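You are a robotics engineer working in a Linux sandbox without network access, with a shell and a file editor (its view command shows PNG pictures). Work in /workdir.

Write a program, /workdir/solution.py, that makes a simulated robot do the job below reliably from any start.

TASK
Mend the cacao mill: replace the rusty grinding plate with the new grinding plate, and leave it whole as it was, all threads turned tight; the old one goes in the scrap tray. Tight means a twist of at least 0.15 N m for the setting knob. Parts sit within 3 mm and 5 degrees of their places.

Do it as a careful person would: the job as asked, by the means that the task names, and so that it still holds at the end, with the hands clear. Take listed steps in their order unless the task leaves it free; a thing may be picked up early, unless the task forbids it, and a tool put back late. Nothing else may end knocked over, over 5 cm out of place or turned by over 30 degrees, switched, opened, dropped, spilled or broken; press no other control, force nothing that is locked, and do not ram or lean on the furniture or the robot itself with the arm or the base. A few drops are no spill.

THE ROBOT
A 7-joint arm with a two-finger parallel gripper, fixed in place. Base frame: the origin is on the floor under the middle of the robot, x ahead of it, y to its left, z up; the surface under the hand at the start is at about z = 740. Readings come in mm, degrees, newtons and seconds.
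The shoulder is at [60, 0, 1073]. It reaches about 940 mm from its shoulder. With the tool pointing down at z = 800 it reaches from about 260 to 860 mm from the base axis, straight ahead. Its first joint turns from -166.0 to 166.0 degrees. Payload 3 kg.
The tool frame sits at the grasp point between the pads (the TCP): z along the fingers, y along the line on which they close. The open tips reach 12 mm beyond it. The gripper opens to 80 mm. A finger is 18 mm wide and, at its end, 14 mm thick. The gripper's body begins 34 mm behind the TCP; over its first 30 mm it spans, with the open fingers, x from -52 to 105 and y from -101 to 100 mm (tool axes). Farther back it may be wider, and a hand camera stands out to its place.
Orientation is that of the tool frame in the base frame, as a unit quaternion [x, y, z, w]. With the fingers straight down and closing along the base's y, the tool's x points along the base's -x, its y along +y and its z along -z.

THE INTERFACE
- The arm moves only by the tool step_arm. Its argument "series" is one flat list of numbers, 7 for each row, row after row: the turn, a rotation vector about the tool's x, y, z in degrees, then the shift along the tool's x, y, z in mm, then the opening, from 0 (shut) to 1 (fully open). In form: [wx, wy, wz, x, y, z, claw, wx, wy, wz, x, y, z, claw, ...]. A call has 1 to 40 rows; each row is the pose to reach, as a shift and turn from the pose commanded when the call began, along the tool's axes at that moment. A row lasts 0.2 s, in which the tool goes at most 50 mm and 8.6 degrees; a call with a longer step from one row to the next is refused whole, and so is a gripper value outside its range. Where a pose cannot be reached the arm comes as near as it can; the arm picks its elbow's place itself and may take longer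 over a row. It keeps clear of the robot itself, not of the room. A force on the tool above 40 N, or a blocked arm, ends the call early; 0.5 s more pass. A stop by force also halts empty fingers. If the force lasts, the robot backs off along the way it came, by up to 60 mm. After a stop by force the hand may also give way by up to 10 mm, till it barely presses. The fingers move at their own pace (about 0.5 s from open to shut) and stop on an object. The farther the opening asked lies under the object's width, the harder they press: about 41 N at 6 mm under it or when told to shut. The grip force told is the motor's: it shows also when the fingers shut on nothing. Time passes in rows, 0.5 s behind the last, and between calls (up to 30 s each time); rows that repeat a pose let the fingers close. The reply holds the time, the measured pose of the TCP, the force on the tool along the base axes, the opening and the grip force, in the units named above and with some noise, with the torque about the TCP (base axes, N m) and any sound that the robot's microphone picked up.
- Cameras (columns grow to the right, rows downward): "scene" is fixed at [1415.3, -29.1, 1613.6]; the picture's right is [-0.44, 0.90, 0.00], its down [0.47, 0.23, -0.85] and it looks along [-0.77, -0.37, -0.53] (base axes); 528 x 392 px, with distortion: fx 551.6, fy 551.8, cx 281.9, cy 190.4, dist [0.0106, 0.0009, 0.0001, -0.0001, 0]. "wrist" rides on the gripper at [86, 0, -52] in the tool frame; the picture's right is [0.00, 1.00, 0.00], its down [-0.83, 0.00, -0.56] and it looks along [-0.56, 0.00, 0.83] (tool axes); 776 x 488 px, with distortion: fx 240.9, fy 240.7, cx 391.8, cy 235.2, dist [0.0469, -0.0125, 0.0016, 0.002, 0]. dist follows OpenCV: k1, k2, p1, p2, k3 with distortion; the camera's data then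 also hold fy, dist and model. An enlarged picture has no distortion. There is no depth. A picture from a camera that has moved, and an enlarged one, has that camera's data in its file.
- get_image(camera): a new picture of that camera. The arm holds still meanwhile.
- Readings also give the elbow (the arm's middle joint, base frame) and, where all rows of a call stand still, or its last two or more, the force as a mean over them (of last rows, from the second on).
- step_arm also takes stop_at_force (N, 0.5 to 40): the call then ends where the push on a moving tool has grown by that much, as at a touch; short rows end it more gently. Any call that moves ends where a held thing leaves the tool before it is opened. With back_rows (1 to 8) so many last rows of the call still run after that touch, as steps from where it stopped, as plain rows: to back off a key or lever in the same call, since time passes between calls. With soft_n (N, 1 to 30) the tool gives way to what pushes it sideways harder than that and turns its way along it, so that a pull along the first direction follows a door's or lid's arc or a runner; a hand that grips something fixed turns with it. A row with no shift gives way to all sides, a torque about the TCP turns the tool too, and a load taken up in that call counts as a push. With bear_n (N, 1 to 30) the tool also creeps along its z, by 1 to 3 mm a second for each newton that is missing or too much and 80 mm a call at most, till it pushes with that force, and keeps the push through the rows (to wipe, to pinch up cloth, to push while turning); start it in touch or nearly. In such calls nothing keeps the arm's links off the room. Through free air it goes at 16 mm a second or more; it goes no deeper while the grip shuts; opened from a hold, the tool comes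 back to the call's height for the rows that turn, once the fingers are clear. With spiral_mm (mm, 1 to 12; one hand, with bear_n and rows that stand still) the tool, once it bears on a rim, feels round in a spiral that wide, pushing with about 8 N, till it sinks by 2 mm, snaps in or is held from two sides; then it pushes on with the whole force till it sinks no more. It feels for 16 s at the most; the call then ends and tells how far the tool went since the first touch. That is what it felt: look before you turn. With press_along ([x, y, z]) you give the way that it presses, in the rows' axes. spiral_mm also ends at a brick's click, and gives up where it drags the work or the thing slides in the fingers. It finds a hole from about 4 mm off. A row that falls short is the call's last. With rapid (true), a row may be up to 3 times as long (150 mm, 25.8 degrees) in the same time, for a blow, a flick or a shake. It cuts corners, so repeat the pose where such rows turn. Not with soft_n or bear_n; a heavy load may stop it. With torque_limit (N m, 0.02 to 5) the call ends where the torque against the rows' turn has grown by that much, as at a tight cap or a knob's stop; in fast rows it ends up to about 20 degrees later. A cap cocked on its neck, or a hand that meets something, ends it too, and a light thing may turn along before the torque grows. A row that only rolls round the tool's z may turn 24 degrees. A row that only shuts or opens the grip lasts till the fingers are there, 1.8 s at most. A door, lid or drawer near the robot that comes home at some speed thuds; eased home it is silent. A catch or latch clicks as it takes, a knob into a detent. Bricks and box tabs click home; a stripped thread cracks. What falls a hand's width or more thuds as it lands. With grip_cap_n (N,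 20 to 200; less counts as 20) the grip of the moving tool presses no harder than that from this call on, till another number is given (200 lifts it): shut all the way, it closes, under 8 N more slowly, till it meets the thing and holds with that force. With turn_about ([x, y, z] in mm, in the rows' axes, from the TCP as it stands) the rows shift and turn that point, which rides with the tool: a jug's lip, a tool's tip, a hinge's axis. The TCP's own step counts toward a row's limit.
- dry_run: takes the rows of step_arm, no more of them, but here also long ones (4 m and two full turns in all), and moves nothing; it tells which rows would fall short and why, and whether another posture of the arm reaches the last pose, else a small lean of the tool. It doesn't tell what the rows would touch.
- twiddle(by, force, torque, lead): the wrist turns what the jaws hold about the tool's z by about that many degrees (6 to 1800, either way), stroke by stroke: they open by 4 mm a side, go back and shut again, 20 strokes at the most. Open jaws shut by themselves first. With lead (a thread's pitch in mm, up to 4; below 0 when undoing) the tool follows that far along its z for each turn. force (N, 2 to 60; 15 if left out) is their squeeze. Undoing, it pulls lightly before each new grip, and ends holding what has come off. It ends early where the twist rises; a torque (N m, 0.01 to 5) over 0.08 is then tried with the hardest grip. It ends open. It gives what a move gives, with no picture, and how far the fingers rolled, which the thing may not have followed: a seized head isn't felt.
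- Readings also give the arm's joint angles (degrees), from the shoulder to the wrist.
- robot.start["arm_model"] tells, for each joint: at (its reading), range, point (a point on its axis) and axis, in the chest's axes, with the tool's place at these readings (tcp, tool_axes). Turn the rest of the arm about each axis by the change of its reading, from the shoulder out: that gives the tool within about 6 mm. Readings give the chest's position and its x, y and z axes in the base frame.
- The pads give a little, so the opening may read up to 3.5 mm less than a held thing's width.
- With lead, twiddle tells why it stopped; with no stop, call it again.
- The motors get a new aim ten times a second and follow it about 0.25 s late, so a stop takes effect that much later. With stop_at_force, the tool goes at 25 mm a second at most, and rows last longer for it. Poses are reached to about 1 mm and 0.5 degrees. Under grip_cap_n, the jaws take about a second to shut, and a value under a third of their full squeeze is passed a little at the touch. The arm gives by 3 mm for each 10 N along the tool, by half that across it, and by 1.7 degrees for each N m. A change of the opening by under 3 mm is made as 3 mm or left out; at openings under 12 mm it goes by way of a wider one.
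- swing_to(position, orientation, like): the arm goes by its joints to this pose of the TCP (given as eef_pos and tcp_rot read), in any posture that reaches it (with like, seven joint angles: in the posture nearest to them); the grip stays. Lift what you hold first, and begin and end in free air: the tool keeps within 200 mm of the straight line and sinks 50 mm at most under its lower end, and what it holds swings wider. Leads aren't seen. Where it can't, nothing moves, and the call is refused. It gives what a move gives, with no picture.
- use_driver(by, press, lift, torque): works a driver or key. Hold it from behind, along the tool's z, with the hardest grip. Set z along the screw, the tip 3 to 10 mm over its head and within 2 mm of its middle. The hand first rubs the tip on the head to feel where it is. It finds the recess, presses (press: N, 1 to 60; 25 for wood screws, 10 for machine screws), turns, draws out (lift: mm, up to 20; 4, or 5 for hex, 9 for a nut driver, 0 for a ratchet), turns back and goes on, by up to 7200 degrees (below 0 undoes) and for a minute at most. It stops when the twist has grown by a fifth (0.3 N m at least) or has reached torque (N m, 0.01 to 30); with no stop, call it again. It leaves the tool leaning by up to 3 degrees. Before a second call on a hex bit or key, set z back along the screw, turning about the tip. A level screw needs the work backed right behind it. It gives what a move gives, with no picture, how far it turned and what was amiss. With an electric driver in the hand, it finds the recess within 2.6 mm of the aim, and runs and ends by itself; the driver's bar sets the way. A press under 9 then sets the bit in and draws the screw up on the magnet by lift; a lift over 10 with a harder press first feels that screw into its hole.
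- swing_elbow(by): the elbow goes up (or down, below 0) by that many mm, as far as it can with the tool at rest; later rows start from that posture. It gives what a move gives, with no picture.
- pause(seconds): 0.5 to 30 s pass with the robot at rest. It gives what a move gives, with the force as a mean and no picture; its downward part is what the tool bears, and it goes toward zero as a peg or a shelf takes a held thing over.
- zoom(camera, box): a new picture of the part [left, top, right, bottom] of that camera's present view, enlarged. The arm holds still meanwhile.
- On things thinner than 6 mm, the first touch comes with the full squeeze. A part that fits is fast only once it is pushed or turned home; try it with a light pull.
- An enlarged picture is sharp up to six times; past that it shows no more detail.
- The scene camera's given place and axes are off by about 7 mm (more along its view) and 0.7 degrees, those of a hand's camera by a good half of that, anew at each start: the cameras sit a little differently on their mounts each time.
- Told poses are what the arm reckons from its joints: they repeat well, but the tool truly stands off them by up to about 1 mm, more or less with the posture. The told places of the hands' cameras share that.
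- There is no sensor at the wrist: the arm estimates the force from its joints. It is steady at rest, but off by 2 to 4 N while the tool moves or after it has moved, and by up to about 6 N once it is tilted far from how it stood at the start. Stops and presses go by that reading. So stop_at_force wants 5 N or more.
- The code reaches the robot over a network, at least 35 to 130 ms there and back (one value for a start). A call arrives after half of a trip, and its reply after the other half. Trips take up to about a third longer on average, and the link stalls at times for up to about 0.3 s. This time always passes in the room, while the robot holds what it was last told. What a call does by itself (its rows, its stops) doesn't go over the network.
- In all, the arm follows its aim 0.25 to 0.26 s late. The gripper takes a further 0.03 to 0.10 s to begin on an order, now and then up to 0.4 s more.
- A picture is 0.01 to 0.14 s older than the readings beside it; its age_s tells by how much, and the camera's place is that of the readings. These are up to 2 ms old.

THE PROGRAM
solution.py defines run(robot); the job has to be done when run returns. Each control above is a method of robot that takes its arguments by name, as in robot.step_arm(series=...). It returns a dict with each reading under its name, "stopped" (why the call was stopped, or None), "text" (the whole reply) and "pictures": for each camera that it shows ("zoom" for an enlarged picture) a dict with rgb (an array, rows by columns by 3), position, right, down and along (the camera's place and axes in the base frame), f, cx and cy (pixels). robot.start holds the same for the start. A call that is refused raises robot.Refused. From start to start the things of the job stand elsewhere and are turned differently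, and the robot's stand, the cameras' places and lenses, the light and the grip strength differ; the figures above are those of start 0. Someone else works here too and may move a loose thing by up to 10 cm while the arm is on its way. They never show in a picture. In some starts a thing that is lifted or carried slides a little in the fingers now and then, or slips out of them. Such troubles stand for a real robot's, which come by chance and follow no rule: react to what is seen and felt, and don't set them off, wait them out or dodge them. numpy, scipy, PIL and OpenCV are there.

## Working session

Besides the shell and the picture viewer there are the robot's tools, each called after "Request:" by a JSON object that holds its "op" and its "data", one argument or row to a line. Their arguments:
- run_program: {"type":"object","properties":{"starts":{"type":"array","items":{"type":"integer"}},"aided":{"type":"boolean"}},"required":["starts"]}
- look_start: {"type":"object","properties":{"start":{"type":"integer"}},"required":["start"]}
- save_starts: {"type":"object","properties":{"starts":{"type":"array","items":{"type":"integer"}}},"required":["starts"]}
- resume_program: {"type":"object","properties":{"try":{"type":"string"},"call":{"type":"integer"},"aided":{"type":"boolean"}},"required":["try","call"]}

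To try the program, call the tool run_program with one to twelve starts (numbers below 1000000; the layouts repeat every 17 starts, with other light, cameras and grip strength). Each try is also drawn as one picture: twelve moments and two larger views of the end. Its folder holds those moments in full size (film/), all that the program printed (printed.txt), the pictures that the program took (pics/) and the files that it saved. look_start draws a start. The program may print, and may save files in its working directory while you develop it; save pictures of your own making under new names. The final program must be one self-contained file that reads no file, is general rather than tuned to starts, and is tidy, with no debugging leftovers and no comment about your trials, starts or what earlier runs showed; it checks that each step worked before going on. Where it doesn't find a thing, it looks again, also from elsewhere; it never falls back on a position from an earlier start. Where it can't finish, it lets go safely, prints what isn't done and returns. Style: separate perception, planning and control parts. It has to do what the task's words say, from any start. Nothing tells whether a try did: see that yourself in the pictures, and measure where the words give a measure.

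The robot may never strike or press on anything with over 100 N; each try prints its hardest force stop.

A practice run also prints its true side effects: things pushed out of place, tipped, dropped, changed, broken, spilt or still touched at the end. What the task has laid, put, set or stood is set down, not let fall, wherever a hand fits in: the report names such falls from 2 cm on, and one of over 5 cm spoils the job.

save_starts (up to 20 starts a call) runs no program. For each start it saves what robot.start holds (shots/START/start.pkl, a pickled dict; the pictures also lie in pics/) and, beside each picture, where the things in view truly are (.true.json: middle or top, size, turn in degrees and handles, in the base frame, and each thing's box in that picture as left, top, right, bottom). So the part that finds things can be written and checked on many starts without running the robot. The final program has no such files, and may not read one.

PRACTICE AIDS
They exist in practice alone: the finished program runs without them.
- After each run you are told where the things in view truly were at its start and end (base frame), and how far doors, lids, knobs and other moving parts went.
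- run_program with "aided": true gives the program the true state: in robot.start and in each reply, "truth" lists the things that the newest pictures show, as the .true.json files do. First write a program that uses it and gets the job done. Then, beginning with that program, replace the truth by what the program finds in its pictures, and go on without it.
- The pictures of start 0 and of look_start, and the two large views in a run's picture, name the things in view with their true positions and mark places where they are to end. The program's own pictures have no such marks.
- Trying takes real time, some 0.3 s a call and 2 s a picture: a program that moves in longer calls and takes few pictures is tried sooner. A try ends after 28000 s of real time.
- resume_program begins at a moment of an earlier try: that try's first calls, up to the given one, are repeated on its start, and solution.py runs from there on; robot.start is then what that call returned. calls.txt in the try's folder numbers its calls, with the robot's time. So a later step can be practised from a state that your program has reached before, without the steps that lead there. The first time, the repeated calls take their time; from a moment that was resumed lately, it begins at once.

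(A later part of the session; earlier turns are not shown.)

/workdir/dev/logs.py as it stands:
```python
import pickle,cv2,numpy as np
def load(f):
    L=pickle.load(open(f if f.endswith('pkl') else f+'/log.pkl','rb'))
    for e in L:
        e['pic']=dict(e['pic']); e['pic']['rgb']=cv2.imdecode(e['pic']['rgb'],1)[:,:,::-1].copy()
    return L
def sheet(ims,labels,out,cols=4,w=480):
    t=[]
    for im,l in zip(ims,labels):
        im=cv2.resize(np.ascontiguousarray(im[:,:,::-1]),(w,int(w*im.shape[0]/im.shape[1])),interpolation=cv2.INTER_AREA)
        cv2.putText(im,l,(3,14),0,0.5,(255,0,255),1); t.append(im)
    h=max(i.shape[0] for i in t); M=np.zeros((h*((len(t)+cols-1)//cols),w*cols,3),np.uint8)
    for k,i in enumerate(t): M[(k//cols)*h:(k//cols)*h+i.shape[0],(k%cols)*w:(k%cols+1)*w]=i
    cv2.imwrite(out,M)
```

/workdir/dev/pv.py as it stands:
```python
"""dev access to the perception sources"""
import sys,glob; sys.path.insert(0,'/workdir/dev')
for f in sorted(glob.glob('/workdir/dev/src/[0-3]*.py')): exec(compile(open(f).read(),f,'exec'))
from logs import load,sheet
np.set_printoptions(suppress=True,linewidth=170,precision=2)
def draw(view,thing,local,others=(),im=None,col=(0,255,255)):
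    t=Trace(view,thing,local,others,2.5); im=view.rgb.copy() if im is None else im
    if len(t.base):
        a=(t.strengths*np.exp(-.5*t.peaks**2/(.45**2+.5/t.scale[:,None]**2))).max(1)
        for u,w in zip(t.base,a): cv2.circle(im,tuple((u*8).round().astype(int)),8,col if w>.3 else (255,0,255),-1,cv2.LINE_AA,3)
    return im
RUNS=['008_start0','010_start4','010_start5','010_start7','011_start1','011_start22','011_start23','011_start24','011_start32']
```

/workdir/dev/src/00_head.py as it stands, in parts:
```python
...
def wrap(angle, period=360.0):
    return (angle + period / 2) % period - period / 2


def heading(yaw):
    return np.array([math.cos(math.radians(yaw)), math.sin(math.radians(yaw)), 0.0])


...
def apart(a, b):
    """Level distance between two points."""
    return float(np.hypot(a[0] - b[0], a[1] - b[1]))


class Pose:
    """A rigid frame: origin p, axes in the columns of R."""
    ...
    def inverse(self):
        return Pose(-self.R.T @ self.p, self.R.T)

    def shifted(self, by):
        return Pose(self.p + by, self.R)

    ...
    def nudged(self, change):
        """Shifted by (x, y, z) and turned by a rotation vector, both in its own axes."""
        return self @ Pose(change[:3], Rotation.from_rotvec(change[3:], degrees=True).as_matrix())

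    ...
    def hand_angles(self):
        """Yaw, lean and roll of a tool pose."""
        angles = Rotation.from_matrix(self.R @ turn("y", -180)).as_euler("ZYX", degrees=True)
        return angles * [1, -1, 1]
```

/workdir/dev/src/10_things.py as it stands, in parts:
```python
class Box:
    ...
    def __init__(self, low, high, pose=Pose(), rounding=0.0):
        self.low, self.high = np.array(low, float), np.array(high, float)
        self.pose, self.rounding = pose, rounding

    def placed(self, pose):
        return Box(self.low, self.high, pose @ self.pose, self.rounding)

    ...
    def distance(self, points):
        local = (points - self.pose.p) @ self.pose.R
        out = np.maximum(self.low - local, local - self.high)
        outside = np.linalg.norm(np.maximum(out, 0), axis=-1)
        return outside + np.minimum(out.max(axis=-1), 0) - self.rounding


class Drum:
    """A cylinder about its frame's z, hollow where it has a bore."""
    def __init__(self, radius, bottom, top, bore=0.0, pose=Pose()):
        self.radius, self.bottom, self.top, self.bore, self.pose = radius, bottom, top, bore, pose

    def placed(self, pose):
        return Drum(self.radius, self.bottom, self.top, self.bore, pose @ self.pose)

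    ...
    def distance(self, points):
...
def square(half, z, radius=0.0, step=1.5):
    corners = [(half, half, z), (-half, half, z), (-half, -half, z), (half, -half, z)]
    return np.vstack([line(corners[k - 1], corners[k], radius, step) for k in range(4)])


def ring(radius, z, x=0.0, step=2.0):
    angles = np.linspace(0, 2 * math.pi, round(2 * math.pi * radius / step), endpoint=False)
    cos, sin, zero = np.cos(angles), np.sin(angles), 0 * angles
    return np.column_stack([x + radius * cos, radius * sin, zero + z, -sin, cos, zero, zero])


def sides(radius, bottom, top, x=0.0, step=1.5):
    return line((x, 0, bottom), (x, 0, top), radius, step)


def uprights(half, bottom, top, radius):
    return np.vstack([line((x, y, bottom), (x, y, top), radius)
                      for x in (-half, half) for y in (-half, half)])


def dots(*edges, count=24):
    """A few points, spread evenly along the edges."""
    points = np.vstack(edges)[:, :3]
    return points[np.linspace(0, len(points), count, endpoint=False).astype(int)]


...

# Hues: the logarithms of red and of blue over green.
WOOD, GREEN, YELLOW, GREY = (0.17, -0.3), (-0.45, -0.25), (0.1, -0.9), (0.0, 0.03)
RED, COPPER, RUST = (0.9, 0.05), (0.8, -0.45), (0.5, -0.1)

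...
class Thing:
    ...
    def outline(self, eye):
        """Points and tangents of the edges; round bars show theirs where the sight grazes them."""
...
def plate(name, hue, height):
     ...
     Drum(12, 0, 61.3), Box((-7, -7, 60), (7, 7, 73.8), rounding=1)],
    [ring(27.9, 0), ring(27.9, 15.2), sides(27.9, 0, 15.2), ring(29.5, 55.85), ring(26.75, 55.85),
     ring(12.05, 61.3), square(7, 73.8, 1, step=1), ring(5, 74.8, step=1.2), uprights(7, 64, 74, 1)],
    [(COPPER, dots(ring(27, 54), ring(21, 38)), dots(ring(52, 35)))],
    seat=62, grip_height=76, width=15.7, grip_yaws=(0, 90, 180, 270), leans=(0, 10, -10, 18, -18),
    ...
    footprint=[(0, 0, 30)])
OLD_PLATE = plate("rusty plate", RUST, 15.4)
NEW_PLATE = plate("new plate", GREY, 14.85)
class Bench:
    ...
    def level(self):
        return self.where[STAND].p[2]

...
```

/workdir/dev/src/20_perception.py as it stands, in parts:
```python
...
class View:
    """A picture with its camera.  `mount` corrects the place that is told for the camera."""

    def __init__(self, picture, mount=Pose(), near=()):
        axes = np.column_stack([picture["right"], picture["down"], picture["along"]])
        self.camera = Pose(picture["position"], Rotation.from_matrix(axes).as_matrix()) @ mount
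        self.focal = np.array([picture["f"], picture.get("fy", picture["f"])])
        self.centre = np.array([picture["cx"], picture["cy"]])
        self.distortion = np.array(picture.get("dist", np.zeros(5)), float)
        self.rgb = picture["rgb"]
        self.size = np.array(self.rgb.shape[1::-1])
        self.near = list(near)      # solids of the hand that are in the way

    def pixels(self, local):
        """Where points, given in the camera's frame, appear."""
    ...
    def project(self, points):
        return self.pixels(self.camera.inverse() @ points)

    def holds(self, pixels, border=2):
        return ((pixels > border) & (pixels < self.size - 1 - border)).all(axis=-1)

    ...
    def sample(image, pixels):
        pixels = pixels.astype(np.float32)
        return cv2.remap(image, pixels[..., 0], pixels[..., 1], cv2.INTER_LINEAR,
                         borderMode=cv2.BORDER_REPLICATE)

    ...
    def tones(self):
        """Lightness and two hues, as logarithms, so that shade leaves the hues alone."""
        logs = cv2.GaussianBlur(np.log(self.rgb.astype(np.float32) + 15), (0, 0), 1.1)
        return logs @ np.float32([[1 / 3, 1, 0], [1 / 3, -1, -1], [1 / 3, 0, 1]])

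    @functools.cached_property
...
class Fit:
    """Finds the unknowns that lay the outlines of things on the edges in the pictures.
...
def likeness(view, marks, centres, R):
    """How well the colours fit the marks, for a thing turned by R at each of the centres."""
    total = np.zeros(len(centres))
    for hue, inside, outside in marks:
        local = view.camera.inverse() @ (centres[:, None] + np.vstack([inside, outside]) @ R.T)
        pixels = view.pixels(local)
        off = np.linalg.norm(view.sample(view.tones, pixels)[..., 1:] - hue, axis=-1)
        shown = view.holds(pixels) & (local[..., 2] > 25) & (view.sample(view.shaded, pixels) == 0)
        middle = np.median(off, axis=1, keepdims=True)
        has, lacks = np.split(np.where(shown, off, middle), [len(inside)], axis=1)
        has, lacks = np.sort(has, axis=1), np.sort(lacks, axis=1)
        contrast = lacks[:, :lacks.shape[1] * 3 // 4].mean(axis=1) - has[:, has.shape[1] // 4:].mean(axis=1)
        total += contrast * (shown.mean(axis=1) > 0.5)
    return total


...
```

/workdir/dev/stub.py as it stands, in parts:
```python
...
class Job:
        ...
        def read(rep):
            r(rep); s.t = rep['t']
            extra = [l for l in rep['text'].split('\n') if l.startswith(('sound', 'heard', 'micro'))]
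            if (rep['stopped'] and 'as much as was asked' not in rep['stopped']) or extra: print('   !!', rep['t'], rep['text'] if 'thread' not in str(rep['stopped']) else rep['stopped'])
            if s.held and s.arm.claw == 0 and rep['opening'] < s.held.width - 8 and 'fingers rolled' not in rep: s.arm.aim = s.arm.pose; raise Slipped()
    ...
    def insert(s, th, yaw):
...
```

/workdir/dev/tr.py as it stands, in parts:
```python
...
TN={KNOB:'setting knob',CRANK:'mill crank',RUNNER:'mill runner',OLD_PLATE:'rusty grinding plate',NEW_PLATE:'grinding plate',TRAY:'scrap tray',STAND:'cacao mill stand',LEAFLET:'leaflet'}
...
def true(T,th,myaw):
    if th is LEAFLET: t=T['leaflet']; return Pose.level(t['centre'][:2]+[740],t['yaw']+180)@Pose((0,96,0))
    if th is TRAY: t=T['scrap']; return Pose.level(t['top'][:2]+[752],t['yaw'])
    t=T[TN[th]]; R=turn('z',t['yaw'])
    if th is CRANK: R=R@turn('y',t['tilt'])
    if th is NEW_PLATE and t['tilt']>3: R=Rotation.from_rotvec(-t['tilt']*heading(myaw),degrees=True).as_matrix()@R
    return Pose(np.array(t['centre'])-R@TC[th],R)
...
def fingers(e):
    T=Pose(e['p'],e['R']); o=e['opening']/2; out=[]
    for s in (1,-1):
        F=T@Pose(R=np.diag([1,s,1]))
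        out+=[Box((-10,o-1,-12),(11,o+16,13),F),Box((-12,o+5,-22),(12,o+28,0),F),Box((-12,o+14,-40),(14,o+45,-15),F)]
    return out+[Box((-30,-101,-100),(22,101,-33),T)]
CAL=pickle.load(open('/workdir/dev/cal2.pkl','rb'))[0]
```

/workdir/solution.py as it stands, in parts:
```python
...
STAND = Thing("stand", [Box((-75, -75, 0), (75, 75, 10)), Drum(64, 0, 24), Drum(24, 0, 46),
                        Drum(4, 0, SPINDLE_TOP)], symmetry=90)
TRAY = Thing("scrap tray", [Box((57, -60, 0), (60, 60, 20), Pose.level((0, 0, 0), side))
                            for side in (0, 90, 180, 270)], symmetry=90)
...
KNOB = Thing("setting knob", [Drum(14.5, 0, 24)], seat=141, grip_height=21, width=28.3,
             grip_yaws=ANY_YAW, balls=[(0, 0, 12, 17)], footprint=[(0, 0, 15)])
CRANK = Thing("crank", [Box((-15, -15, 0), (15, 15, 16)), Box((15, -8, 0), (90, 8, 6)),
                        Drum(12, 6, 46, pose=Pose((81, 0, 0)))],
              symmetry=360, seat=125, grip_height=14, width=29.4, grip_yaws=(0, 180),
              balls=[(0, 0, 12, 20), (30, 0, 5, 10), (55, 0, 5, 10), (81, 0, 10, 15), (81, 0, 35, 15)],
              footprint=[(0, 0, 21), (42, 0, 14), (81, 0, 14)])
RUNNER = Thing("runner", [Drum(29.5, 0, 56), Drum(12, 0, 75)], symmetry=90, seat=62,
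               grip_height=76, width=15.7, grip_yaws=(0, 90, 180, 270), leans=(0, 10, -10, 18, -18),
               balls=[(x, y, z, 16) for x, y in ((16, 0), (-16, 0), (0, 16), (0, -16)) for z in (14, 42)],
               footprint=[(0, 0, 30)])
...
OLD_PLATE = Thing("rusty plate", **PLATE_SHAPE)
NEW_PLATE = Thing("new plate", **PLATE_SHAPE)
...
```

View /tmp/a.png

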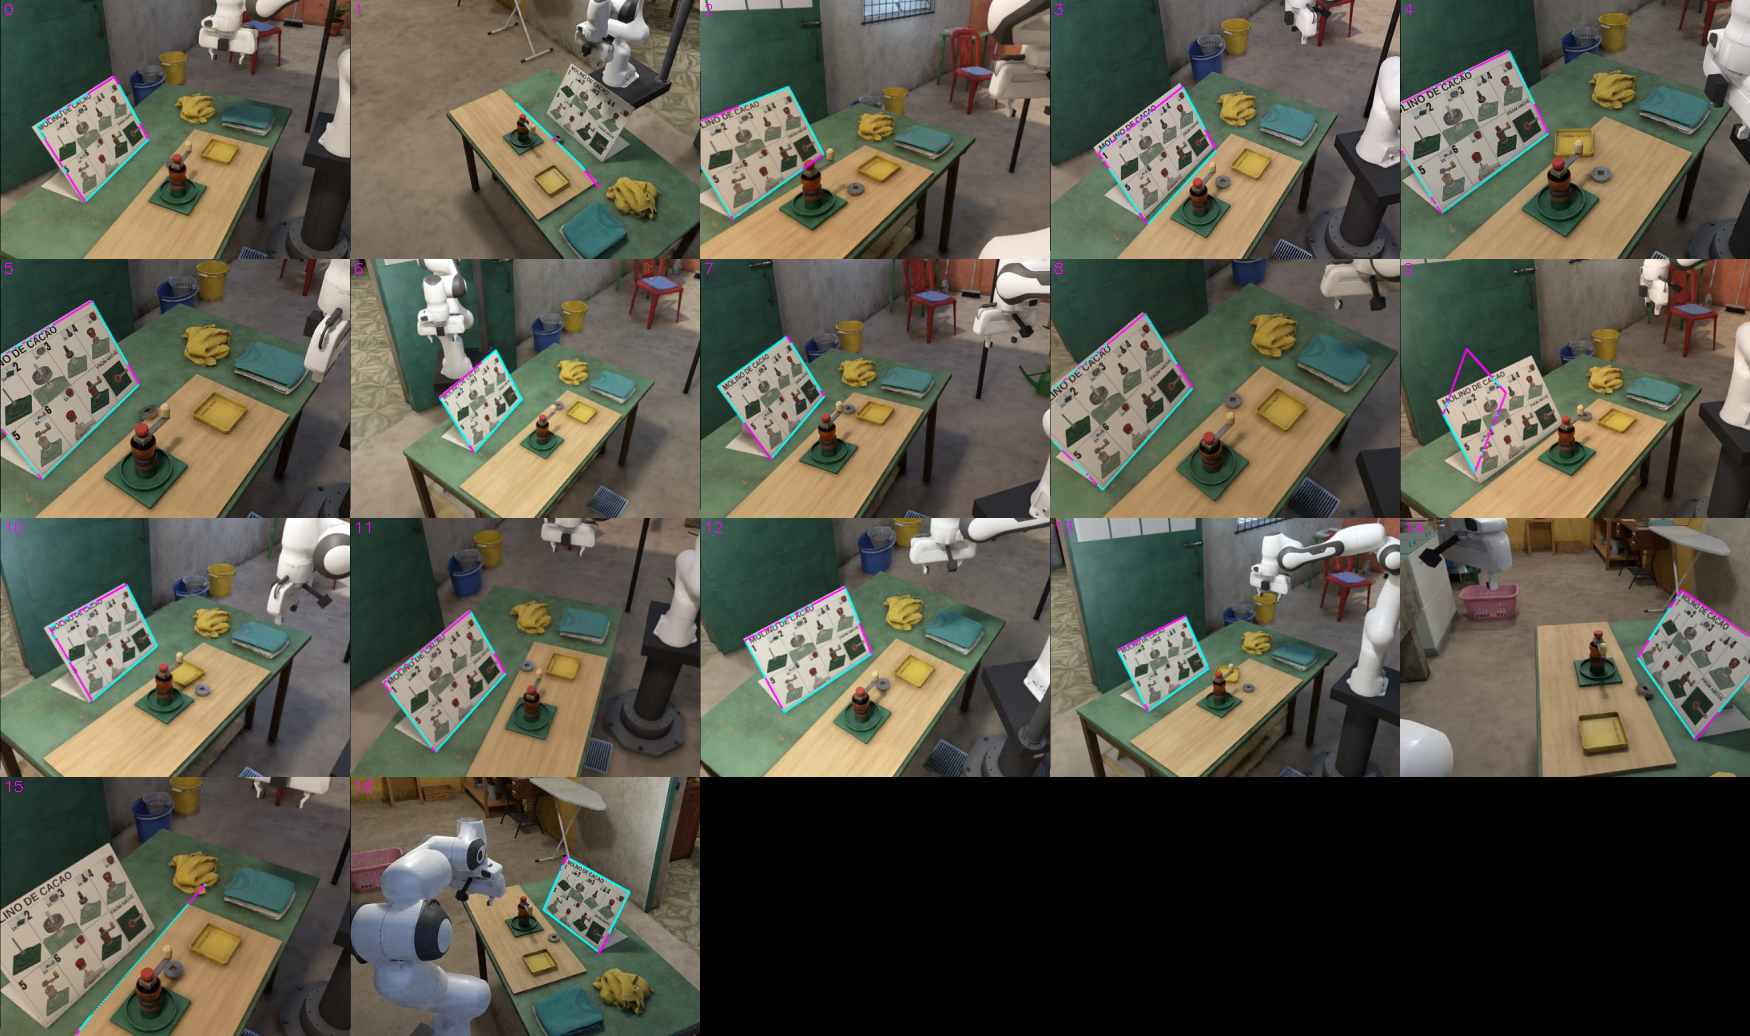

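```bash
cd /workdir; cat > /tmp/t2.py <<'E'
import sys; sys.path.insert(0,'/workdir/dev')
from tr import *
for r in RUNS:
    L=load('/workdir/runs/'+r); m=L[1]['truth']['mill runner']; M=Pose.level(m['centre'][:2]+[752],m['yaw']); W=[];G=[]
    for e in L:
        if 'wide' in e['tag'] or e['tag'] in('survey','calib'):
            v=View(e['pic'],Pose().nudged(CAL[r]),fingers(e)); px=v.project(M@np.array([(x,y,0) for x in range(-390,391,20) for y in range(-195,116,20)],float))
            ok=v.holds(px)&(v.sample(v.shaded,px[None])[0]==0)
            if ok.sum()>30: W.append(np.median(v.sample(v.tones,px[ok][None])[0],axis=0))
    W=np.array(W); print(r,'survey',W[0],'mean',W.mean(0),'std',W.std(0),'range',W.min(0),W.max(0))
E
python /tmp/t2.py
```

```text
008_start0 survey [ 4.99  0.15 -0.3 ] mean [ 5.    0.16 -0.31] std [0.05 0.   0.01] range [ 4.94  0.15 -0.31] [ 5.08  0.16 -0.3 ]
010_start4 survey [ 5.08  0.15 -0.27] mean [ 4.94  0.15 -0.27] std [0.12 0.   0.01] range [ 4.77  0.14 -0.29] [ 5.13  0.15 -0.26]
010_start5 survey [ 5.08  0.16 -0.31] mean [ 5.04  0.17 -0.32] std [0.05 0.   0.01] range [ 4.95  0.16 -0.32] [ 5.08  0.17 -0.31]
010_start7 survey [ 5.02  0.21 -0.32] mean [ 4.97  0.21 -0.32] std [0.14 0.   0.  ] range [ 4.74  0.2  -0.32] [ 5.16  0.21 -0.32]
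011_start1 survey [ 5.21  0.17 -0.22] mean [ 5.01  0.18 -0.22] std [0.17 0.01 0.02] range [ 4.48  0.16 -0.24] [ 5.22  0.19 -0.13]
011_start22 survey [ 5.22  0.12 -0.31] mean [ 5.09  0.13 -0.31] std [0.15 0.01 0.01] range [ 4.71  0.12 -0.33] [ 5.26  0.15 -0.28]
011_start23 survey [ 5.15  0.18 -0.34] mean [ 5.05  0.19 -0.35] std [0.13 0.   0.01] range [ 4.69  0.18 -0.36] [ 5.18  0.2  -0.34]
011_start24 survey [ 5.09  0.17 -0.27] mean [ 4.89  0.17 -0.28] std [0.19 0.   0.01] range [ 4.43  0.17 -0.3 ] [ 5.09  0.18 -0.26]
011_start32 survey [ 4.99  0.19 -0.32] mean [ 4.81  0.2  -0.32] std [0.17 0.   0.01] range [ 4.49  0.19 -0.34] [ 5.   0.2 -0.3]
```

```bash
cd /workdir; cat >> dev/src/20_perception.py <<'E'
def refit(views, thing, pose, spread, others=(), reach=None):
    """The pose near `pose` that suits the pictures best, and the share of its outline seen."""
    sightings = [(view, thing, others, lambda x, back=view.camera.inverse(): back @ pose.nudged(x))
                 for view in views]
    fit = Fit(sightings, np.maximum(spread, 0.01), reach=reach)
    return pose.nudged(fit.unknowns), fit.support


def refit_turned(views, thing, pose, spread, others=()):
    """Like refit, for a thing whose turn about its axis isn't known."""
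    poses = [pose @ Pose.level((0, 0, 0), yaw) for yaw in np.arange(0, max(thing.symmetry, 1), 10)]
    return max((refit(views, thing, pose, [*spread[:5], 8], others) for pose in poses), key=lambda fit: fit[1])


E
cat > /tmp/t3.py <<'E'
import sys; sys.path.insert(0,'/workdir/dev')
from tr import *
import time
rng=np.random.default_rng(1); out={}
for r in RUNS:
    L=load('/workdir/runs/'+r); myaw=L[1]['truth']['mill runner']['yaw']
    for e in L:
        w=e['tag'].split(' ',1)
        th=[t for t in TN if len(w)>1 and t.name==w[1]]
        if not th or w[0] not in('hover','at','left','seated'): continue
        th=th[0]; v=View(e['pic'],Pose().nudged(CAL[r]),fingers(e)); P=true(e['truth'],th,myaw)
        others=[s for t in (KNOB,CRANK,RUNNER,OLD_PLATE,NEW_PLATE,STAND,TRAY) if t is not th and TN[t] in e['truth'] for s in t.placed(true(e['truth'],t,myaw))]
        others=[s for s in others if s.distance(v.camera.p)>5]
        G=P.nudged([*rng.uniform(-4,4,2),0,0,0,rng.uniform(-5,5)]); t=time.time()
        Q,s=refit([v],th,G,[6,6,1,1,1 if th is not CRANK else 3,6],others,reach=9)
        if th in(NEW_PLATE,RUNNER): Q,s=refit_turned([v],th,Q@Pose.level((0,0,0),33),[1,1,.5,.5,.5],others)
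        t=time.time()-t
        a=rng.uniform(0,360); N,sn=refit([v],th,P.shifted(heading(a)*22),[6,6,1,1,1,6],others,reach=9)
        T=Pose(e['p'],e['R']); hy=Pose.level((0,0,0),T.hand_angles[0]); d=hy.R.T@(Q@[0,0,th.grip_height]-P@[0,0,th.grip_height])
        lk=likeness(v,th.marks,Q.p[None],Q.R)[0]; ln=likeness(v,th.marks,N.p[None],N.R)[0]
        out.setdefault((th.name,w[0],apart(P.p,true(e['truth'],STAND,0).p)<10 if TN[STAND] in e['truth'] else True),[]).append([*d,wrap(Q.yaw-P.yaw,th.symmetry or 1e-9),s,sn if apart(N.p,P.p)>3 else 0,lk,ln,t])
for k in sorted(out):
    a=np.array(out[k]); print('%-30s'%str(k).replace("'",''),len(a),'max|err|',np.abs(a[:,:4]).max(0).round(1),'mean',a[:,:3].mean(0).round(1),'sup %.2f-%.2f neg %.2f like %.2f-%.2f neg %.2f t %.1f'%(a[:,4].min(),a[:,4].max(),a[:,5].max(),a[:,6].min(),a[:,6].max(),a[:,7].max(),a[:,8].mean()))
E
python /tmp/t3.py
```

```text
(crank, at, False)             3 max|err| [0.7 1.  0.3 0.4] mean [-0.4  0.3  0.1] sup 0.73-0.78 neg 0.23 like 0.13-0.19 neg -0.14 t 0.2
(crank, at, True)              9 max|err| [1.5 1.5 0.5 0.4] mean [ 0.2 -0.1 -0.3] sup 0.80-0.85 neg 0.34 like 0.11-0.15 neg 0.15 t 0.2
(crank, hover, False)          3 max|err| [0.9 1.  0.6 0.4] mean [-0.5  0.3 -0.3] sup 0.70-0.76 neg 0.24 like 0.26-0.29 neg 0.07 t 0.2
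(crank, hover, True)           10 max|err| [1.7 1.3 0.5 0.3] mean [-0.4 -0.2 -0.2] sup 0.80-0.87 neg 0.40 like 0.16-0.28 neg 0.23 t 0.2
(crank, left, False)           9 max|err| [1.5 1.1 0.8 0.4] mean [ 0.1  0.3 -0.3] sup 0.64-0.78 neg 0.30 like 0.19-0.30 neg 0.14 t 0.2
(crank, seated, True)          3 max|err| [2.2 0.9 0.5 0.4] mean [-1.5 -0.4 -0.3] sup 0.83-0.87 neg 0.38 like 0.17-0.21 neg 0.06 t 0.2
(new plate, at, False)         8 max|err| [ 1.7  2.   0.6 13. ] mean [ 0.8 -0.5  0.1] sup 0.61-0.89 neg 0.67 like -0.02-0.18 neg 0.02 t 0.6
(new plate, hover, False)      9 max|err| [1.7 1.9 0.8 3. ] mean [ 0.6 -0.5  0.2] sup 0.75-0.89 neg 0.27 like 0.12-0.32 neg 0.02 t 0.6
(new plate, left, False)       2 max|err| [1.8 0.5 0.5 0.6] mean [-1.4  0.2 -0.3] sup 0.77-0.79 neg 0.25 like 0.11-0.18 neg 0.01 t 0.6
(new plate, seated, True)      5 max|err| [1.6 1.1 1.4 0.6] mean [ 0.8 -0.1  0.8] sup 0.88-0.93 neg 0.24 like 0.13-0.21 neg 0.00 t 0.6
(runner, at, False)            4 max|err| [1.7 0.7 0.5 1.2] mean [-0.1 -0.2  0.3] sup 0.60-0.82 neg 0.19 like -0.04-0.05 neg -0.10 t 1.3
(runner, at, True)             9 max|err| [1.4 0.9 0.9 1.2] mean [-0.2 -0.   0.6] sup 0.76-0.85 neg 0.21 like -0.03-0.07 neg -0.10 t 1.3
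(runner, hover, False)         4 max|err| [ 1.2  3.7  0.5 39.5] mean [-0.2 -1.   0.4] sup 0.55-0.81 neg 0.17 like -0.03-0.07 neg -0.11 t 1.4
(runner, hover, True)          10 max|err| [1.6 0.8 1.  1.2] mean [-0.4 -0.1  0.5] sup 0.78-0.86 neg 0.20 like 0.07-0.26 neg -0.02 t 1.4
(runner, left, False)          9 max|err| [ 1.4  3.8  0.7 32. ] mean [ 0.1 -0.4  0.4] sup 0.57-0.83 neg 0.18 like -0.06-0.06 neg -0.08 t 1.4
(runner, seated, True)         4 max|err| [1.2 3.6 0.5 3.6] mean [-0.6 -1.1  0.5] sup 0.62-0.85 neg 0.19 like 0.00-0.24 neg -0.16 t 1.3
(rusty plate, at, True)        9 max|err| [1.8 0.9 0.6 0.2] mean [ 0.2  0.  -0.3] sup 0.84-0.90 neg 0.28 like 0.19-0.38 neg 0.00 t 0.1
(rusty plate, hover, True)     10 max|err| [1.9 0.9 0.8 0.5] mean [ 0.4 -0.1  0.3] sup 0.81-0.90 neg 0.26 like 0.32-0.50 neg -0.02 t 0.1
(rusty plate, left, False)     7 max|err| [0.4 1.9 0.3 0.6] mean [ 0.1 -0.3 -0.2] sup 0.84-0.88 neg 0.23 like 0.23-0.36 neg 0.02 t 0.1
(setting knob, at, False)      3 max|err| [1.8 0.9 1.2 0. ] mean [-1.6 -0.3  1.1] sup 0.61-0.65 neg 0.14 like 0.08-0.16 neg 0.01 t 0.1
(setting knob, at, True)       9 max|err| [2.3 0.9 1.1 0. ] mean [-1.2 -0.2  0.8] sup 0.64-0.67 neg 0.25 like 0.06-0.45 neg 0.20 t 0.1
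(setting knob, hover, False)   3 max|err| [1.  0.4 0.7 0. ] mean [-0.7 -0.1  0.4] sup 0.61-0.63 neg 0.11 like 0.49-0.56 neg -0.15 t 0.1
(setting knob, hover, True)    9 max|err| [1.3 1.  0.5 0. ] mean [-0.3 -0.2 -0.2] sup 0.61-0.67 neg 0.30 like 0.52-0.62 neg -0.11 t 0.1
(setting knob, left, False)    9 max|err| [1.  0.8 0.4 0. ] mean [0.5 0.2 0. ] sup 0.60-0.66 neg 0.11 like 0.60-0.69 neg -0.08 t 0.1
(setting knob, seated, True)   3 max|err| [1.6 1.  0.4 0. ] mean [-1.  -0.6  0.1] sup 0.65-0.65 neg 0.19 like 0.51-0.63 neg -0.15 t 0.1
```

```bash
cd /workdir; cat > /tmp/t4.py <<'E'
import sys; sys.path.insert(0,'/workdir/dev')
from tr import *
rng=np.random.default_rng(1); ims=[];lab=[]
import copy
R2=copy.copy(RUNNER); R2.edges=[e for k,e in enumerate(RUNNER.edges) if k not in (3,4)]
for r in RUNS:
    L=load('/workdir/runs/'+r); myaw=L[1]['truth']['mill runner']['yaw']
    for e in L:
        w=e['tag'].split(' ',1); th=RUNNER
        if w[-1]!='runner' or w[0] not in('hover','left','seated'): continue
        v=View(e['pic'],Pose().nudged(CAL[r]),fingers(e)); P=true(e['truth'],th,myaw)
        others=[s for t in (KNOB,CRANK,RUNNER,OLD_PLATE,NEW_PLATE,STAND,TRAY) if t is not th and TN[t] in e['truth'] for s in t.placed(true(e['truth'],t,myaw))]
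        G=P.nudged([*rng.uniform(-4,4,2),0,0,0,rng.uniform(-5,5)])
        Q,s=refit([v],th,G,[6,6,1,1,1,6],others,reach=9); Q2,s2=refit([v],R2,G,[6,6,1,1,1,6],others,reach=9)
        print(r,w[0],(Q.p-P.p),round(s,2),'|',Q2.p-P.p,round(wrap(Q2.yaw-P.yaw,90),1),round(s2,2),'hopper',(np.array(e['truth']['copper hopper']['centre'])-P.p),e['truth']['copper hopper']['tilt'])
        if s<.65 or len(ims)<2: ims.append(draw(v,th,v.camera.inverse()@Q,others)); lab.append(r+w[0])
sheet(ims[:6],lab,'/tmp/a.png',cols=3,w=560)
E
python /tmp/t4.py
```

```text
008_start0 hover [ 0.24 -1.28  0.57] 0.77 | [ 0.23 -1.28  0.64] -0.3 0.67 hopper [ 0.   0.  36.5] 0
008_start0 left [-0.08 -0.97  0.28] 0.76 | [-0.08 -1.1   1.07] 0.5 0.68 hopper [ 0.   0.  36.5] 0
008_start0 hover [ 0.13 -1.1   0.2 ] 0.76 | [ 0.14 -1.2   0.93] 0.3 0.69 hopper [ 0.   0.  36.5] 0
008_start0 seated [ 0.07 -0.19  0.45] 0.78 | [ 0.05 -0.15  0.26] 0.6 0.71 hopper [ 0.   0.  36.5] 1
010_start4 hover [ 0.6  -1.31  0.45] 0.79 | [ 0.59 -1.29  0.57] -0.0 0.7 hopper [ 0.   0.  36.5] 0
010_start4 left [ 0.09 -1.37  0.65] 0.56 | [ 0.03 -1.37  0.74] 1.1 0.71 hopper [-1.  -2.  36.5] 0
010_start4 hover [ 0.2  -1.21 -0.59] 0.52 | [ 0.04 -1.14  0.37] 1.2 0.71 hopper [-1.  -2.  36.5] 0
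010_start4 seated [ 0.05 -0.68  0.52] 0.61 | [-0.06 -0.85  0.53] 1.3 0.65 hopper [-1.  -2.  36.5] 0
010_start5 hover [ 0.65 -0.25  0.59] 0.83 | [ 0.66 -0.18  0.26] -0.4 0.8 hopper [ 0.   0.  36.5] 0
010_start5 left [0.07 0.32 0.31] 0.78 | [0.12 0.35 0.27] -0.3 0.74 hopper [ 0.   0.  36.5] 0
010_start7 hover [ 0.04 -0.91  0.54] 0.85 | [-0.   -0.85  0.19] 0.0 0.79 hopper [-1.   0.  36.5] 0
010_start7 left [ 0.65 -0.01  0.43] 0.83 | [ 0.59 -0.01  0.32] 0.6 0.78 hopper [ 0.   0.  36.5] 0
011_start1 hover [-0.9  -0.16  0.37] 0.82 | [-0.91 -0.21  0.42] 0.1 0.73 hopper [ 0.   1.  36.5] 0
011_start1 left [-1.08 -0.98  0.36] 0.77 | [-1.07 -1.01  0.44] 1.5 0.7 hopper [ 0.   0.  36.5] 0
011_start22 hover [ 0.16 -1.6   0.2 ] 0.83 | [ 0.22 -1.56  0.12] -0.0 0.81 hopper [-1.   0.  36.5] 0
011_start22 hover [ 0.23 -1.52  0.36] 0.84 | [ 0.31 -1.46  0.15] -0.3 0.82 hopper [-1.   0.  36.5] 0
011_start22 left [-0.04 -0.95  0.15] 0.79 | [ 0.04 -0.93  0.05] -0.5 0.76 hopper [-1.   0.  36.5] 0
011_start22 hover [-0.15 -0.79  0.49] 0.8 | [-0.06 -0.75  0.38] -0.2 0.77 hopper [-1.   0.  36.5] 0
011_start22 seated [ 0.26 -0.99  0.38] 0.83 | [ 0.31 -0.93  0.13] -0.4 0.77 hopper [ 0.   0.  36.5] 0
011_start23 hover [-0.38  0.69  0.88] 0.83 | [-0.33  0.63  0.36] -0.7 0.76 hopper [ 0.   0.  36.5] 0
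011_start23 left [-0.39  0.67  0.48] 0.81 | [-0.45  0.67  0.5 ] -0.6 0.74 hopper [ 0.   0.  36.5] 0
011_start24 hover [-0.11 -0.28  0.41] 0.8 | [-0.09 -0.34  0.22] -0.2 0.7 hopper [ 0.   0.  36.5] 0
011_start24 left [-0.97 -0.37  0.35] 0.78 | [-0.93 -0.46  0.24] 0.6 0.68 hopper [-1.  -1.  36.5] 0
011_start32 hover [-0.72 -0.09  0.54] 0.86 | [-0.64 -0.08  0.3 ] -0.6 0.81 hopper [ 0.   0.  36.5] 0
011_start32 left [-0.22 -0.11  0.33] 0.8 | [-0.16 -0.09  0.12] -0.4 0.75 hopper [ 0.   0.  36.5] 0
011_start32 hover [-0.27 -0.31  0.29] 0.8 | [-0.22 -0.28  0.16] 0.1 0.76 hopper [ 0.   0.  36.5] 0
011_start32 seated [-1.14 -0.17  0.49] 0.84 | [-1.05 -0.17  0.11] -0.3 0.79 hopper [-1.   0.  36.5] 0
```

View /tmp/a.png

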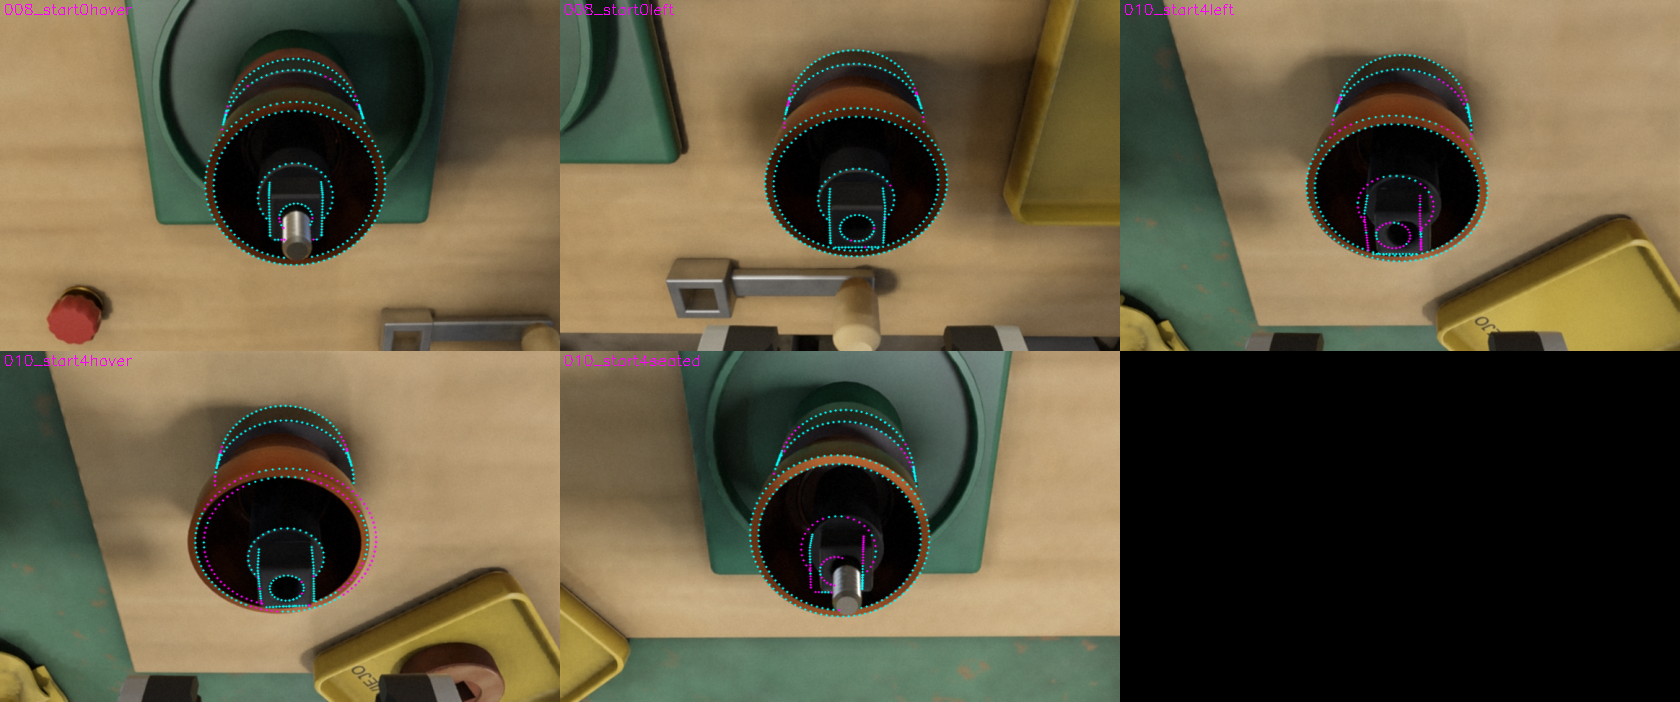

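```bash
cd /workdir; python - <<'E'
s=open('/workdir/dev/src/10_things.py').read()
s=s.replace('''    [ring(27.9, 0), ring(27.9, 15.2), sides(27.9, 0, 15.2), ring(29.5, 55.85), ring(26.75, 55.85),
     ring(12.05, 61.3), square(7, 73.8, 1, step=1), ring(5, 74.8, step=1.2), uprights(7, 64, 74, 1)],
    [(COPPER, dots(ring(27, 54), ring(21, 38)), dots(ring(52, 35)))],''','''    [ring(27.9, 0), ring(27.9, 15.2), sides(27.9, 0, 15.2), ring(12.05, 61.3),
     square(7, 73.8, 1, step=1), ring(5, 74.8, step=1.2), uprights(7, 64, 74, 1)],
    [(DARK, dots(ring(23, 56), ring(16, 56)), dots(ring(42, 56)))],''')
s=s.replace('''OLD_PLATE = plate(''','''HOPPER = Thing("hopper", RUNNER.solids, [ring(29.5, 55.85), ring(26.75, 55.85)], RUNNER.marks, symmetry=0)
OLD_PLATE = plate(''')
s=s.replace('''RED, COPPER, RUST = (0.9, 0.05), (0.8, -0.45), (0.5, -0.1)''','''RED, RUST, DARK = (0.9, 0.05), (0.5, -0.1), (2.7, 0.2, 0.0)''')
s=s.replace("# Hues: the logarithms of red and of blue over green.","# Hues: the logarithms of red and of blue over green; before them, where it counts, that of lightness.")
open('/workdir/dev/src/10_things.py','w').write(s)
s=open('/workdir/dev/src/20_perception.py').read()
s=s.replace("view.sample(view.tones, pixels)[..., 1:] - hue","view.sample(view.tones, pixels)[..., -len(hue):] - hue")
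s=s.replace("def __init__(self, picture, mount=Pose(), near=()):","def __init__(self, picture, mount=Pose(), near=(), cast=0.0):")
s=s.replace("        self.near = list(near)      # solids of the hand that are in the way\n","        self.near = list(near)      # solids of the hand that are in the way\n        self.cast = np.float32(cast)\n")
s=s.replace("[1 / 3, 0, 1]])\n","[1 / 3, 0, 1]]) - self.cast\n")
open('/workdir/dev/src/20_perception.py','w').write(s)
E
cat > /tmp/t5.py <<'E'
import sys; sys.path.insert(0,'/workdir/dev')
from tr import *
import time
rng=np.random.default_rng(1); out={}
for r in RUNS:
    L=load('/workdir/runs/'+r); myaw=L[1]['truth']['mill runner']['yaw']; G={}
    for e in L:
        th=[t for t in TN if e['tag'].endswith(t.name)]
        if not th: continue
        th=th[0]; w=e['tag'][:-len(th.name)-1]; T=Pose(e['p'],e['R'])
        if w not in('gripped','lifted','over spot','over mill'): continue
        v=View(e['pic'],Pose().nudged(CAL[r]),fingers(e)); 
        if w=='gripped' or th not in G: G[th]=T.inverse()@true(e['truth'],th,myaw)
        P=T@G[th]
        others=[s for t in (KNOB,CRANK,RUNNER,OLD_PLATE,NEW_PLATE,STAND,TRAY) if t is not th and TN[t] in e['truth'] for s in t.placed(true(e['truth'],t,myaw))]
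        # unknowns in the tool frame about the TCP
        hy=Pose.level(T.p,T.hand_angles[0]); back=v.camera.inverse(); loc=hy.inverse()@P
        first=[*rng.uniform(-2,2,3),0,rng.uniform(-4,4),0]; first[1]*=.3
        f=Fit([(v,th,others,lambda x:back@hy.nudged(np.add(x,first))@loc)],[4,1.5,4,2,8,3],reach=7)
        x=f.unknowns+first
        out.setdefault(th.name,[]).append([*x,f.support]); 
        if w!='gripped' and (r in('011_start22','011_start32','010_start4')): print(r[4:],w,th.name,x.round(1),round(f.support,2),e['truth'][TN[th]]['tilt'])
for k in sorted(out):
    a=np.array(out[k]); print(k,len(a),'mean',a.mean(0),'std',a.std(0),'max',np.abs(a).max(0),'minsup',a[:,6].min().round(2))
E
python /tmp/t5.py | sort -k1,1 -s | awk 'NR%2==0 || /mean/'
```

```text
crank 36 mean [-0.06  0.05 -0.05 -0.   -0.29 -0.05  0.77] std [0.97 0.94 0.35 0.7  0.59 0.21 0.05] max [2.21 1.69 0.74 1.29 2.51 0.4  0.85] minsup 0.68
new plate 22 mean [ 0.73 -0.06  0.17  0.16  0.4  -0.12  0.8 ] std [0.56 0.81 0.99 0.32 1.5  0.32 0.09] max [1.77 1.79 4.35 1.24 4.82 0.79 0.89] minsup 0.58
runner 39 mean [-0.51 -0.08  0.14 -0.09 -0.19 -0.02  0.79] std [0.8  0.44 0.53 0.17 0.43 0.08 0.05] max [1.84 0.91 1.08 0.57 1.64 0.43 0.86] minsup 0.66
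rusty plate 24 mean [ 0.13  0.14 -0.38  0.06 -0.01  0.03  0.85] std [0.91 0.57 0.28 0.31 0.42 0.23 0.03] max [1.47 1.07 0.87 0.7  1.11 0.5  0.9 ] minsup 0.73
setting knob 27 mean [-1.23  0.05  1.68  0.16 -0.24 -0.01  0.64] std [0.88 0.65 0.76 0.46 2.12 0.02 0.05] max [3.01 1.32 3.19 1.93 4.52 0.05 0.7 ] minsup 0.52
start22 lifted setting knob [-0.8  0.2  2.7  1.9  1.  -0. ] 0.58 3
start22 lifted crank [-2.2 -0.9  0.5 -0.1 -1.2 -0. ] 0.77 5
start22 lifted runner [-1.8 -0.3  0.7  0.  -0.4  0. ] 0.84 0
start22 lifted rusty plate [ 1.4  0.5 -0.8 -0.  -0.1 -0.5] 0.83 0
start22 lifted new plate [ 1.  -1.3 -0.5  0.3 -0.2 -0.1] 0.68 20
start22 lifted new plate [ 1.2 -0.  -0.3  0.2 -0.8 -0.2] 0.85 0
start22 lifted runner [-1.4 -0.7  0.8 -0.1 -0.5  0. ] 0.85 0
start22 lifted crank [ 0.   1.5 -0.  -0.1 -0.3 -0.2] 0.68 0
start22 lifted setting knob [-1.7 -0.9  1.6  0.  -1.1 -0. ] 0.69 0
start32 lifted setting knob [-0.8  0.2  0.3  0.7 -1.9  0. ] 0.68 2
start32 lifted crank [-0.4 -0.9 -0.5 -0.3 -1.8 -0.3] 0.78 7
start32 lifted runner [-1.1 -0.1  0.2  0.1 -0.5 -0. ] 0.84 0
start32 lifted rusty plate [ 0.2  0.9 -0.5  0.4  0.2  0.3] 0.88 0
start32 lifted new plate [0.2 0.2 0.1 0.  0.  0.4] 0.87 0
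start32 lifted runner [-0.8 -0.2  0.8 -0.  -0.5 -0. ] 0.86 0
start32 lifted crank [ 0.   1.5 -0.1 -0.1 -0.5  0.2] 0.72 0
start32 lifted setting knob [-1.8  0.3  1.1 -0.1 -0.  -0. ] 0.66 0
start4 lifted setting knob [-0.3  0.9  1.2 -0.4 -0.7 -0. ] 0.64 2
start4 lifted crank [-1.1 -1.5 -0.1 -0.9  0.2  0. ] 0.78 5
start4 lifted runner [ 0.6 -0.3 -0.5  0.1 -0.3 -0. ] 0.8 0
start4 lifted rusty plate [-0.9  0.3 -0.3  0.4  0.3  0.1] 0.85 0
start4 lifted new plate [ 1.7 -0.5  0.3  0.2 -0.3 -0.3] 0.87 0
start4 lifted runner [ 0.4 -0.5  0.2 -0.2 -0.5  0. ] 0.81 0
start4 lifted crank [-1.1 -0.9  0.5  0.  -0.4  0.3] 0.73 0
start4 lifted setting knob [-1.7 -0.8  1.3 -0.2 -1.5 -0. ] 0.65 0
```

```bash
cd /workdir; cat > /tmp/t6.py <<'E'
import sys; sys.path.insert(0,'/workdir/dev')
from tr import *
ims=[];lab=[]
for r in ('011_start22','011_start32'):
    L=load('/workdir/runs/'+r); myaw=L[1]['truth']['mill runner']['yaw']
    for t in ('left setting knob','over spot setting knob','over mill setting knob'):
        e=[e for e in L if e['tag']==t][0]; v=View(e['pic'],Pose().nudged(CAL[r]),fingers(e)); P=true(e['truth'],KNOB,myaw)
        im=v.rgb.copy(); im=(255*(im/255)**.6).astype(np.uint8)
        for p in v.project(P@KNOB.outline(P.inverse()@v.camera.p)[0])[::2]: cv2.circle(im,tuple(p.round().astype(int)),1,(0,255,255),-1)
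        u=v.project(P@[0,0,12]).astype(int); h=int(v.focal[0]*24/np.linalg.norm(v.camera.p-P.p)); ims.append(im[u[1]-h:u[1]+h,u[0]-h:u[0]+h]); lab.append(t)
sheet(ims,lab,'/tmp/a.png',cols=3,w=450)
E
python /tmp/t6.py
```

```text
(no output)
```

View /tmp/a.png

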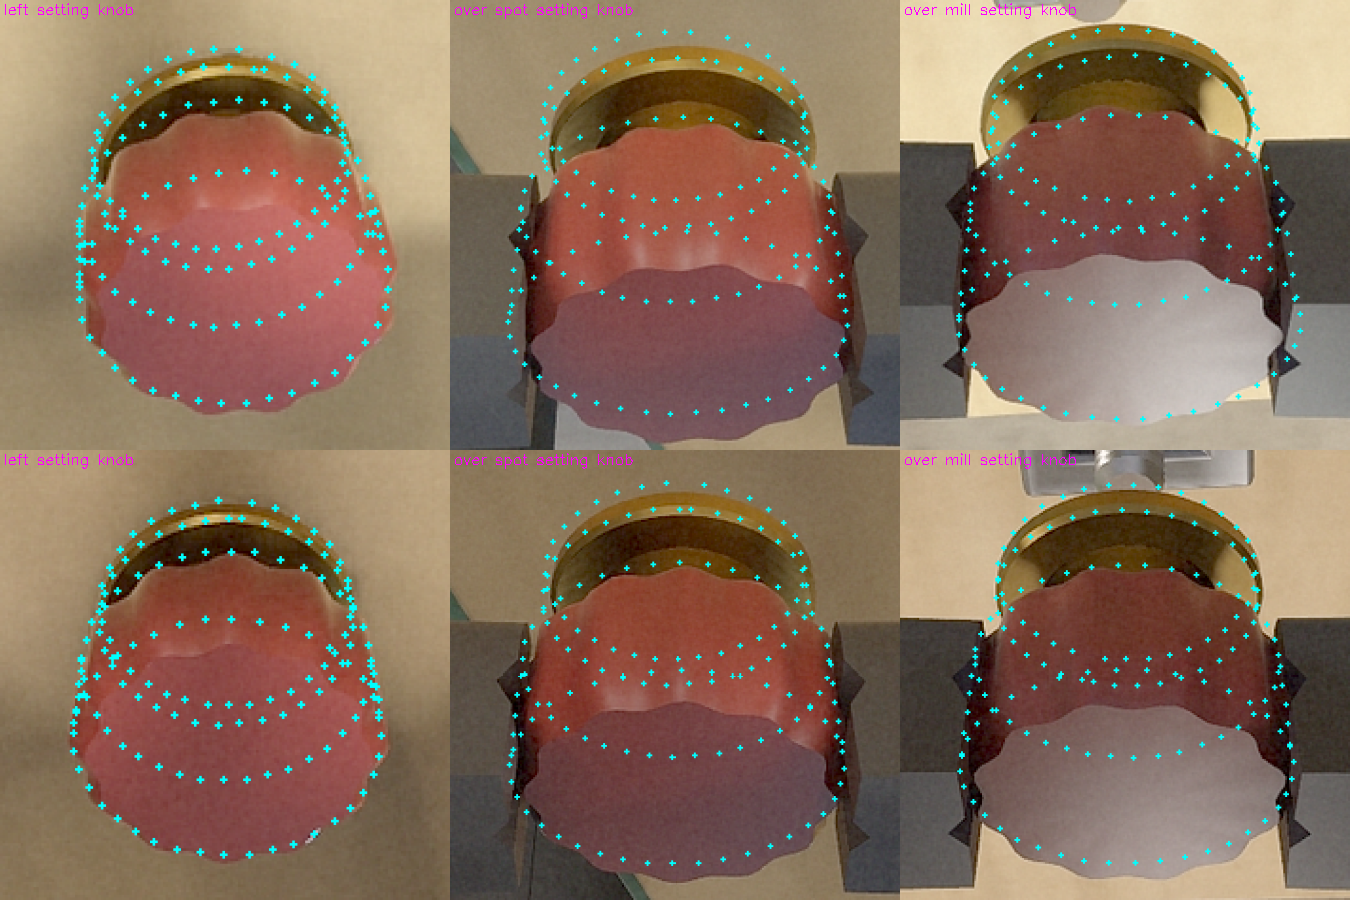

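```bash
cd /workdir; cat > /tmp/t7.py <<'E'
import sys; sys.path.insert(0,'/workdir/dev')
from tr import *
import copy
D=[]
for r in RUNS:
    L=load('/workdir/runs/'+r); myaw=L[1]['truth']['mill runner']['yaw']
    for e in L:
        if e['tag'] in('hover setting knob','left setting knob','at setting knob','over mill setting knob'):
            v=View(e['pic'],Pose().nudged(CAL[r]),fingers(e)); T=Pose(e['p'],e['R']); P=true(e['truth'],KNOB,myaw)
            D.append((e['tag'][:4],v,Pose.level(P.p,T.hand_angles[0])))
def knob(rt,rl,zl,rs,wr,wz,w0):
    K=copy.copy(KNOB); K.solids=[Drum(rl-.3,zl,22),Drum(rt-.1,zl,23.9),Drum(wr,0,wz),Drum(8,0,11)]
    K.edges=[ring(rl,zl,step=1.2),ring(rt,24,step=1.2),sides(rs,zl+1,21,step=1),ring(w0,0,step=1.2),ring(wr,wz,step=1.2)]; return K
def ev(p,D):
    K=knob(**p); R=[refit([v],K,P,[3,3,.7,.5,.5,0]) for _,v,P in D]
    return np.mean([s for _,s in R]),np.array([P.inverse()@Q.p for (Q,_),(_,_,P) in zip(R,D)])
p=dict(rt=13,rl=13.8,zl=11,rs=14.3,wr=13,wz=2.5,w0=13)
for it in range(2):
  for k in p:
    vals=[p[k]+d for d in (-.7,-.35,0,.35,.7)]; sc=[ev({**p,k:x},D[it::2])[0] for x in vals]; p[k]=round(vals[int(np.argmax(sc))],2)
  print(p,max(sc))
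s,E=ev(p,D); tags=np.array([d[0] for d in D])
for t in set(tags): print(t,E[tags==t].mean(0),E[tags==t].std(0))
E
python /tmp/t7.py
```

```text
{'rt': 13, 'rl': 14.15, 'zl': 11.35, 'rs': 14.65, 'wr': 12.65, 'wz': 2.85, 'w0': 13} 0.6792620284028565
{'rt': 13, 'rl': 14.5, 'zl': 11.7, 'rs': 14.65, 'wr': 12.65, 'wz': 2.85, 'w0': 13} 0.6894265938202059
at s [-0.75 -0.23 -0.12] [0.51 0.58 0.2 ]
left [0.09 0.19 0.1 ] [0.34 0.35 0.08]
hove [-0.7  -0.21 -0.06] [0.56 0.54 0.2 ]
over [-0.64 -0.56 -0.03] [0.35 0.55 0.24]
```

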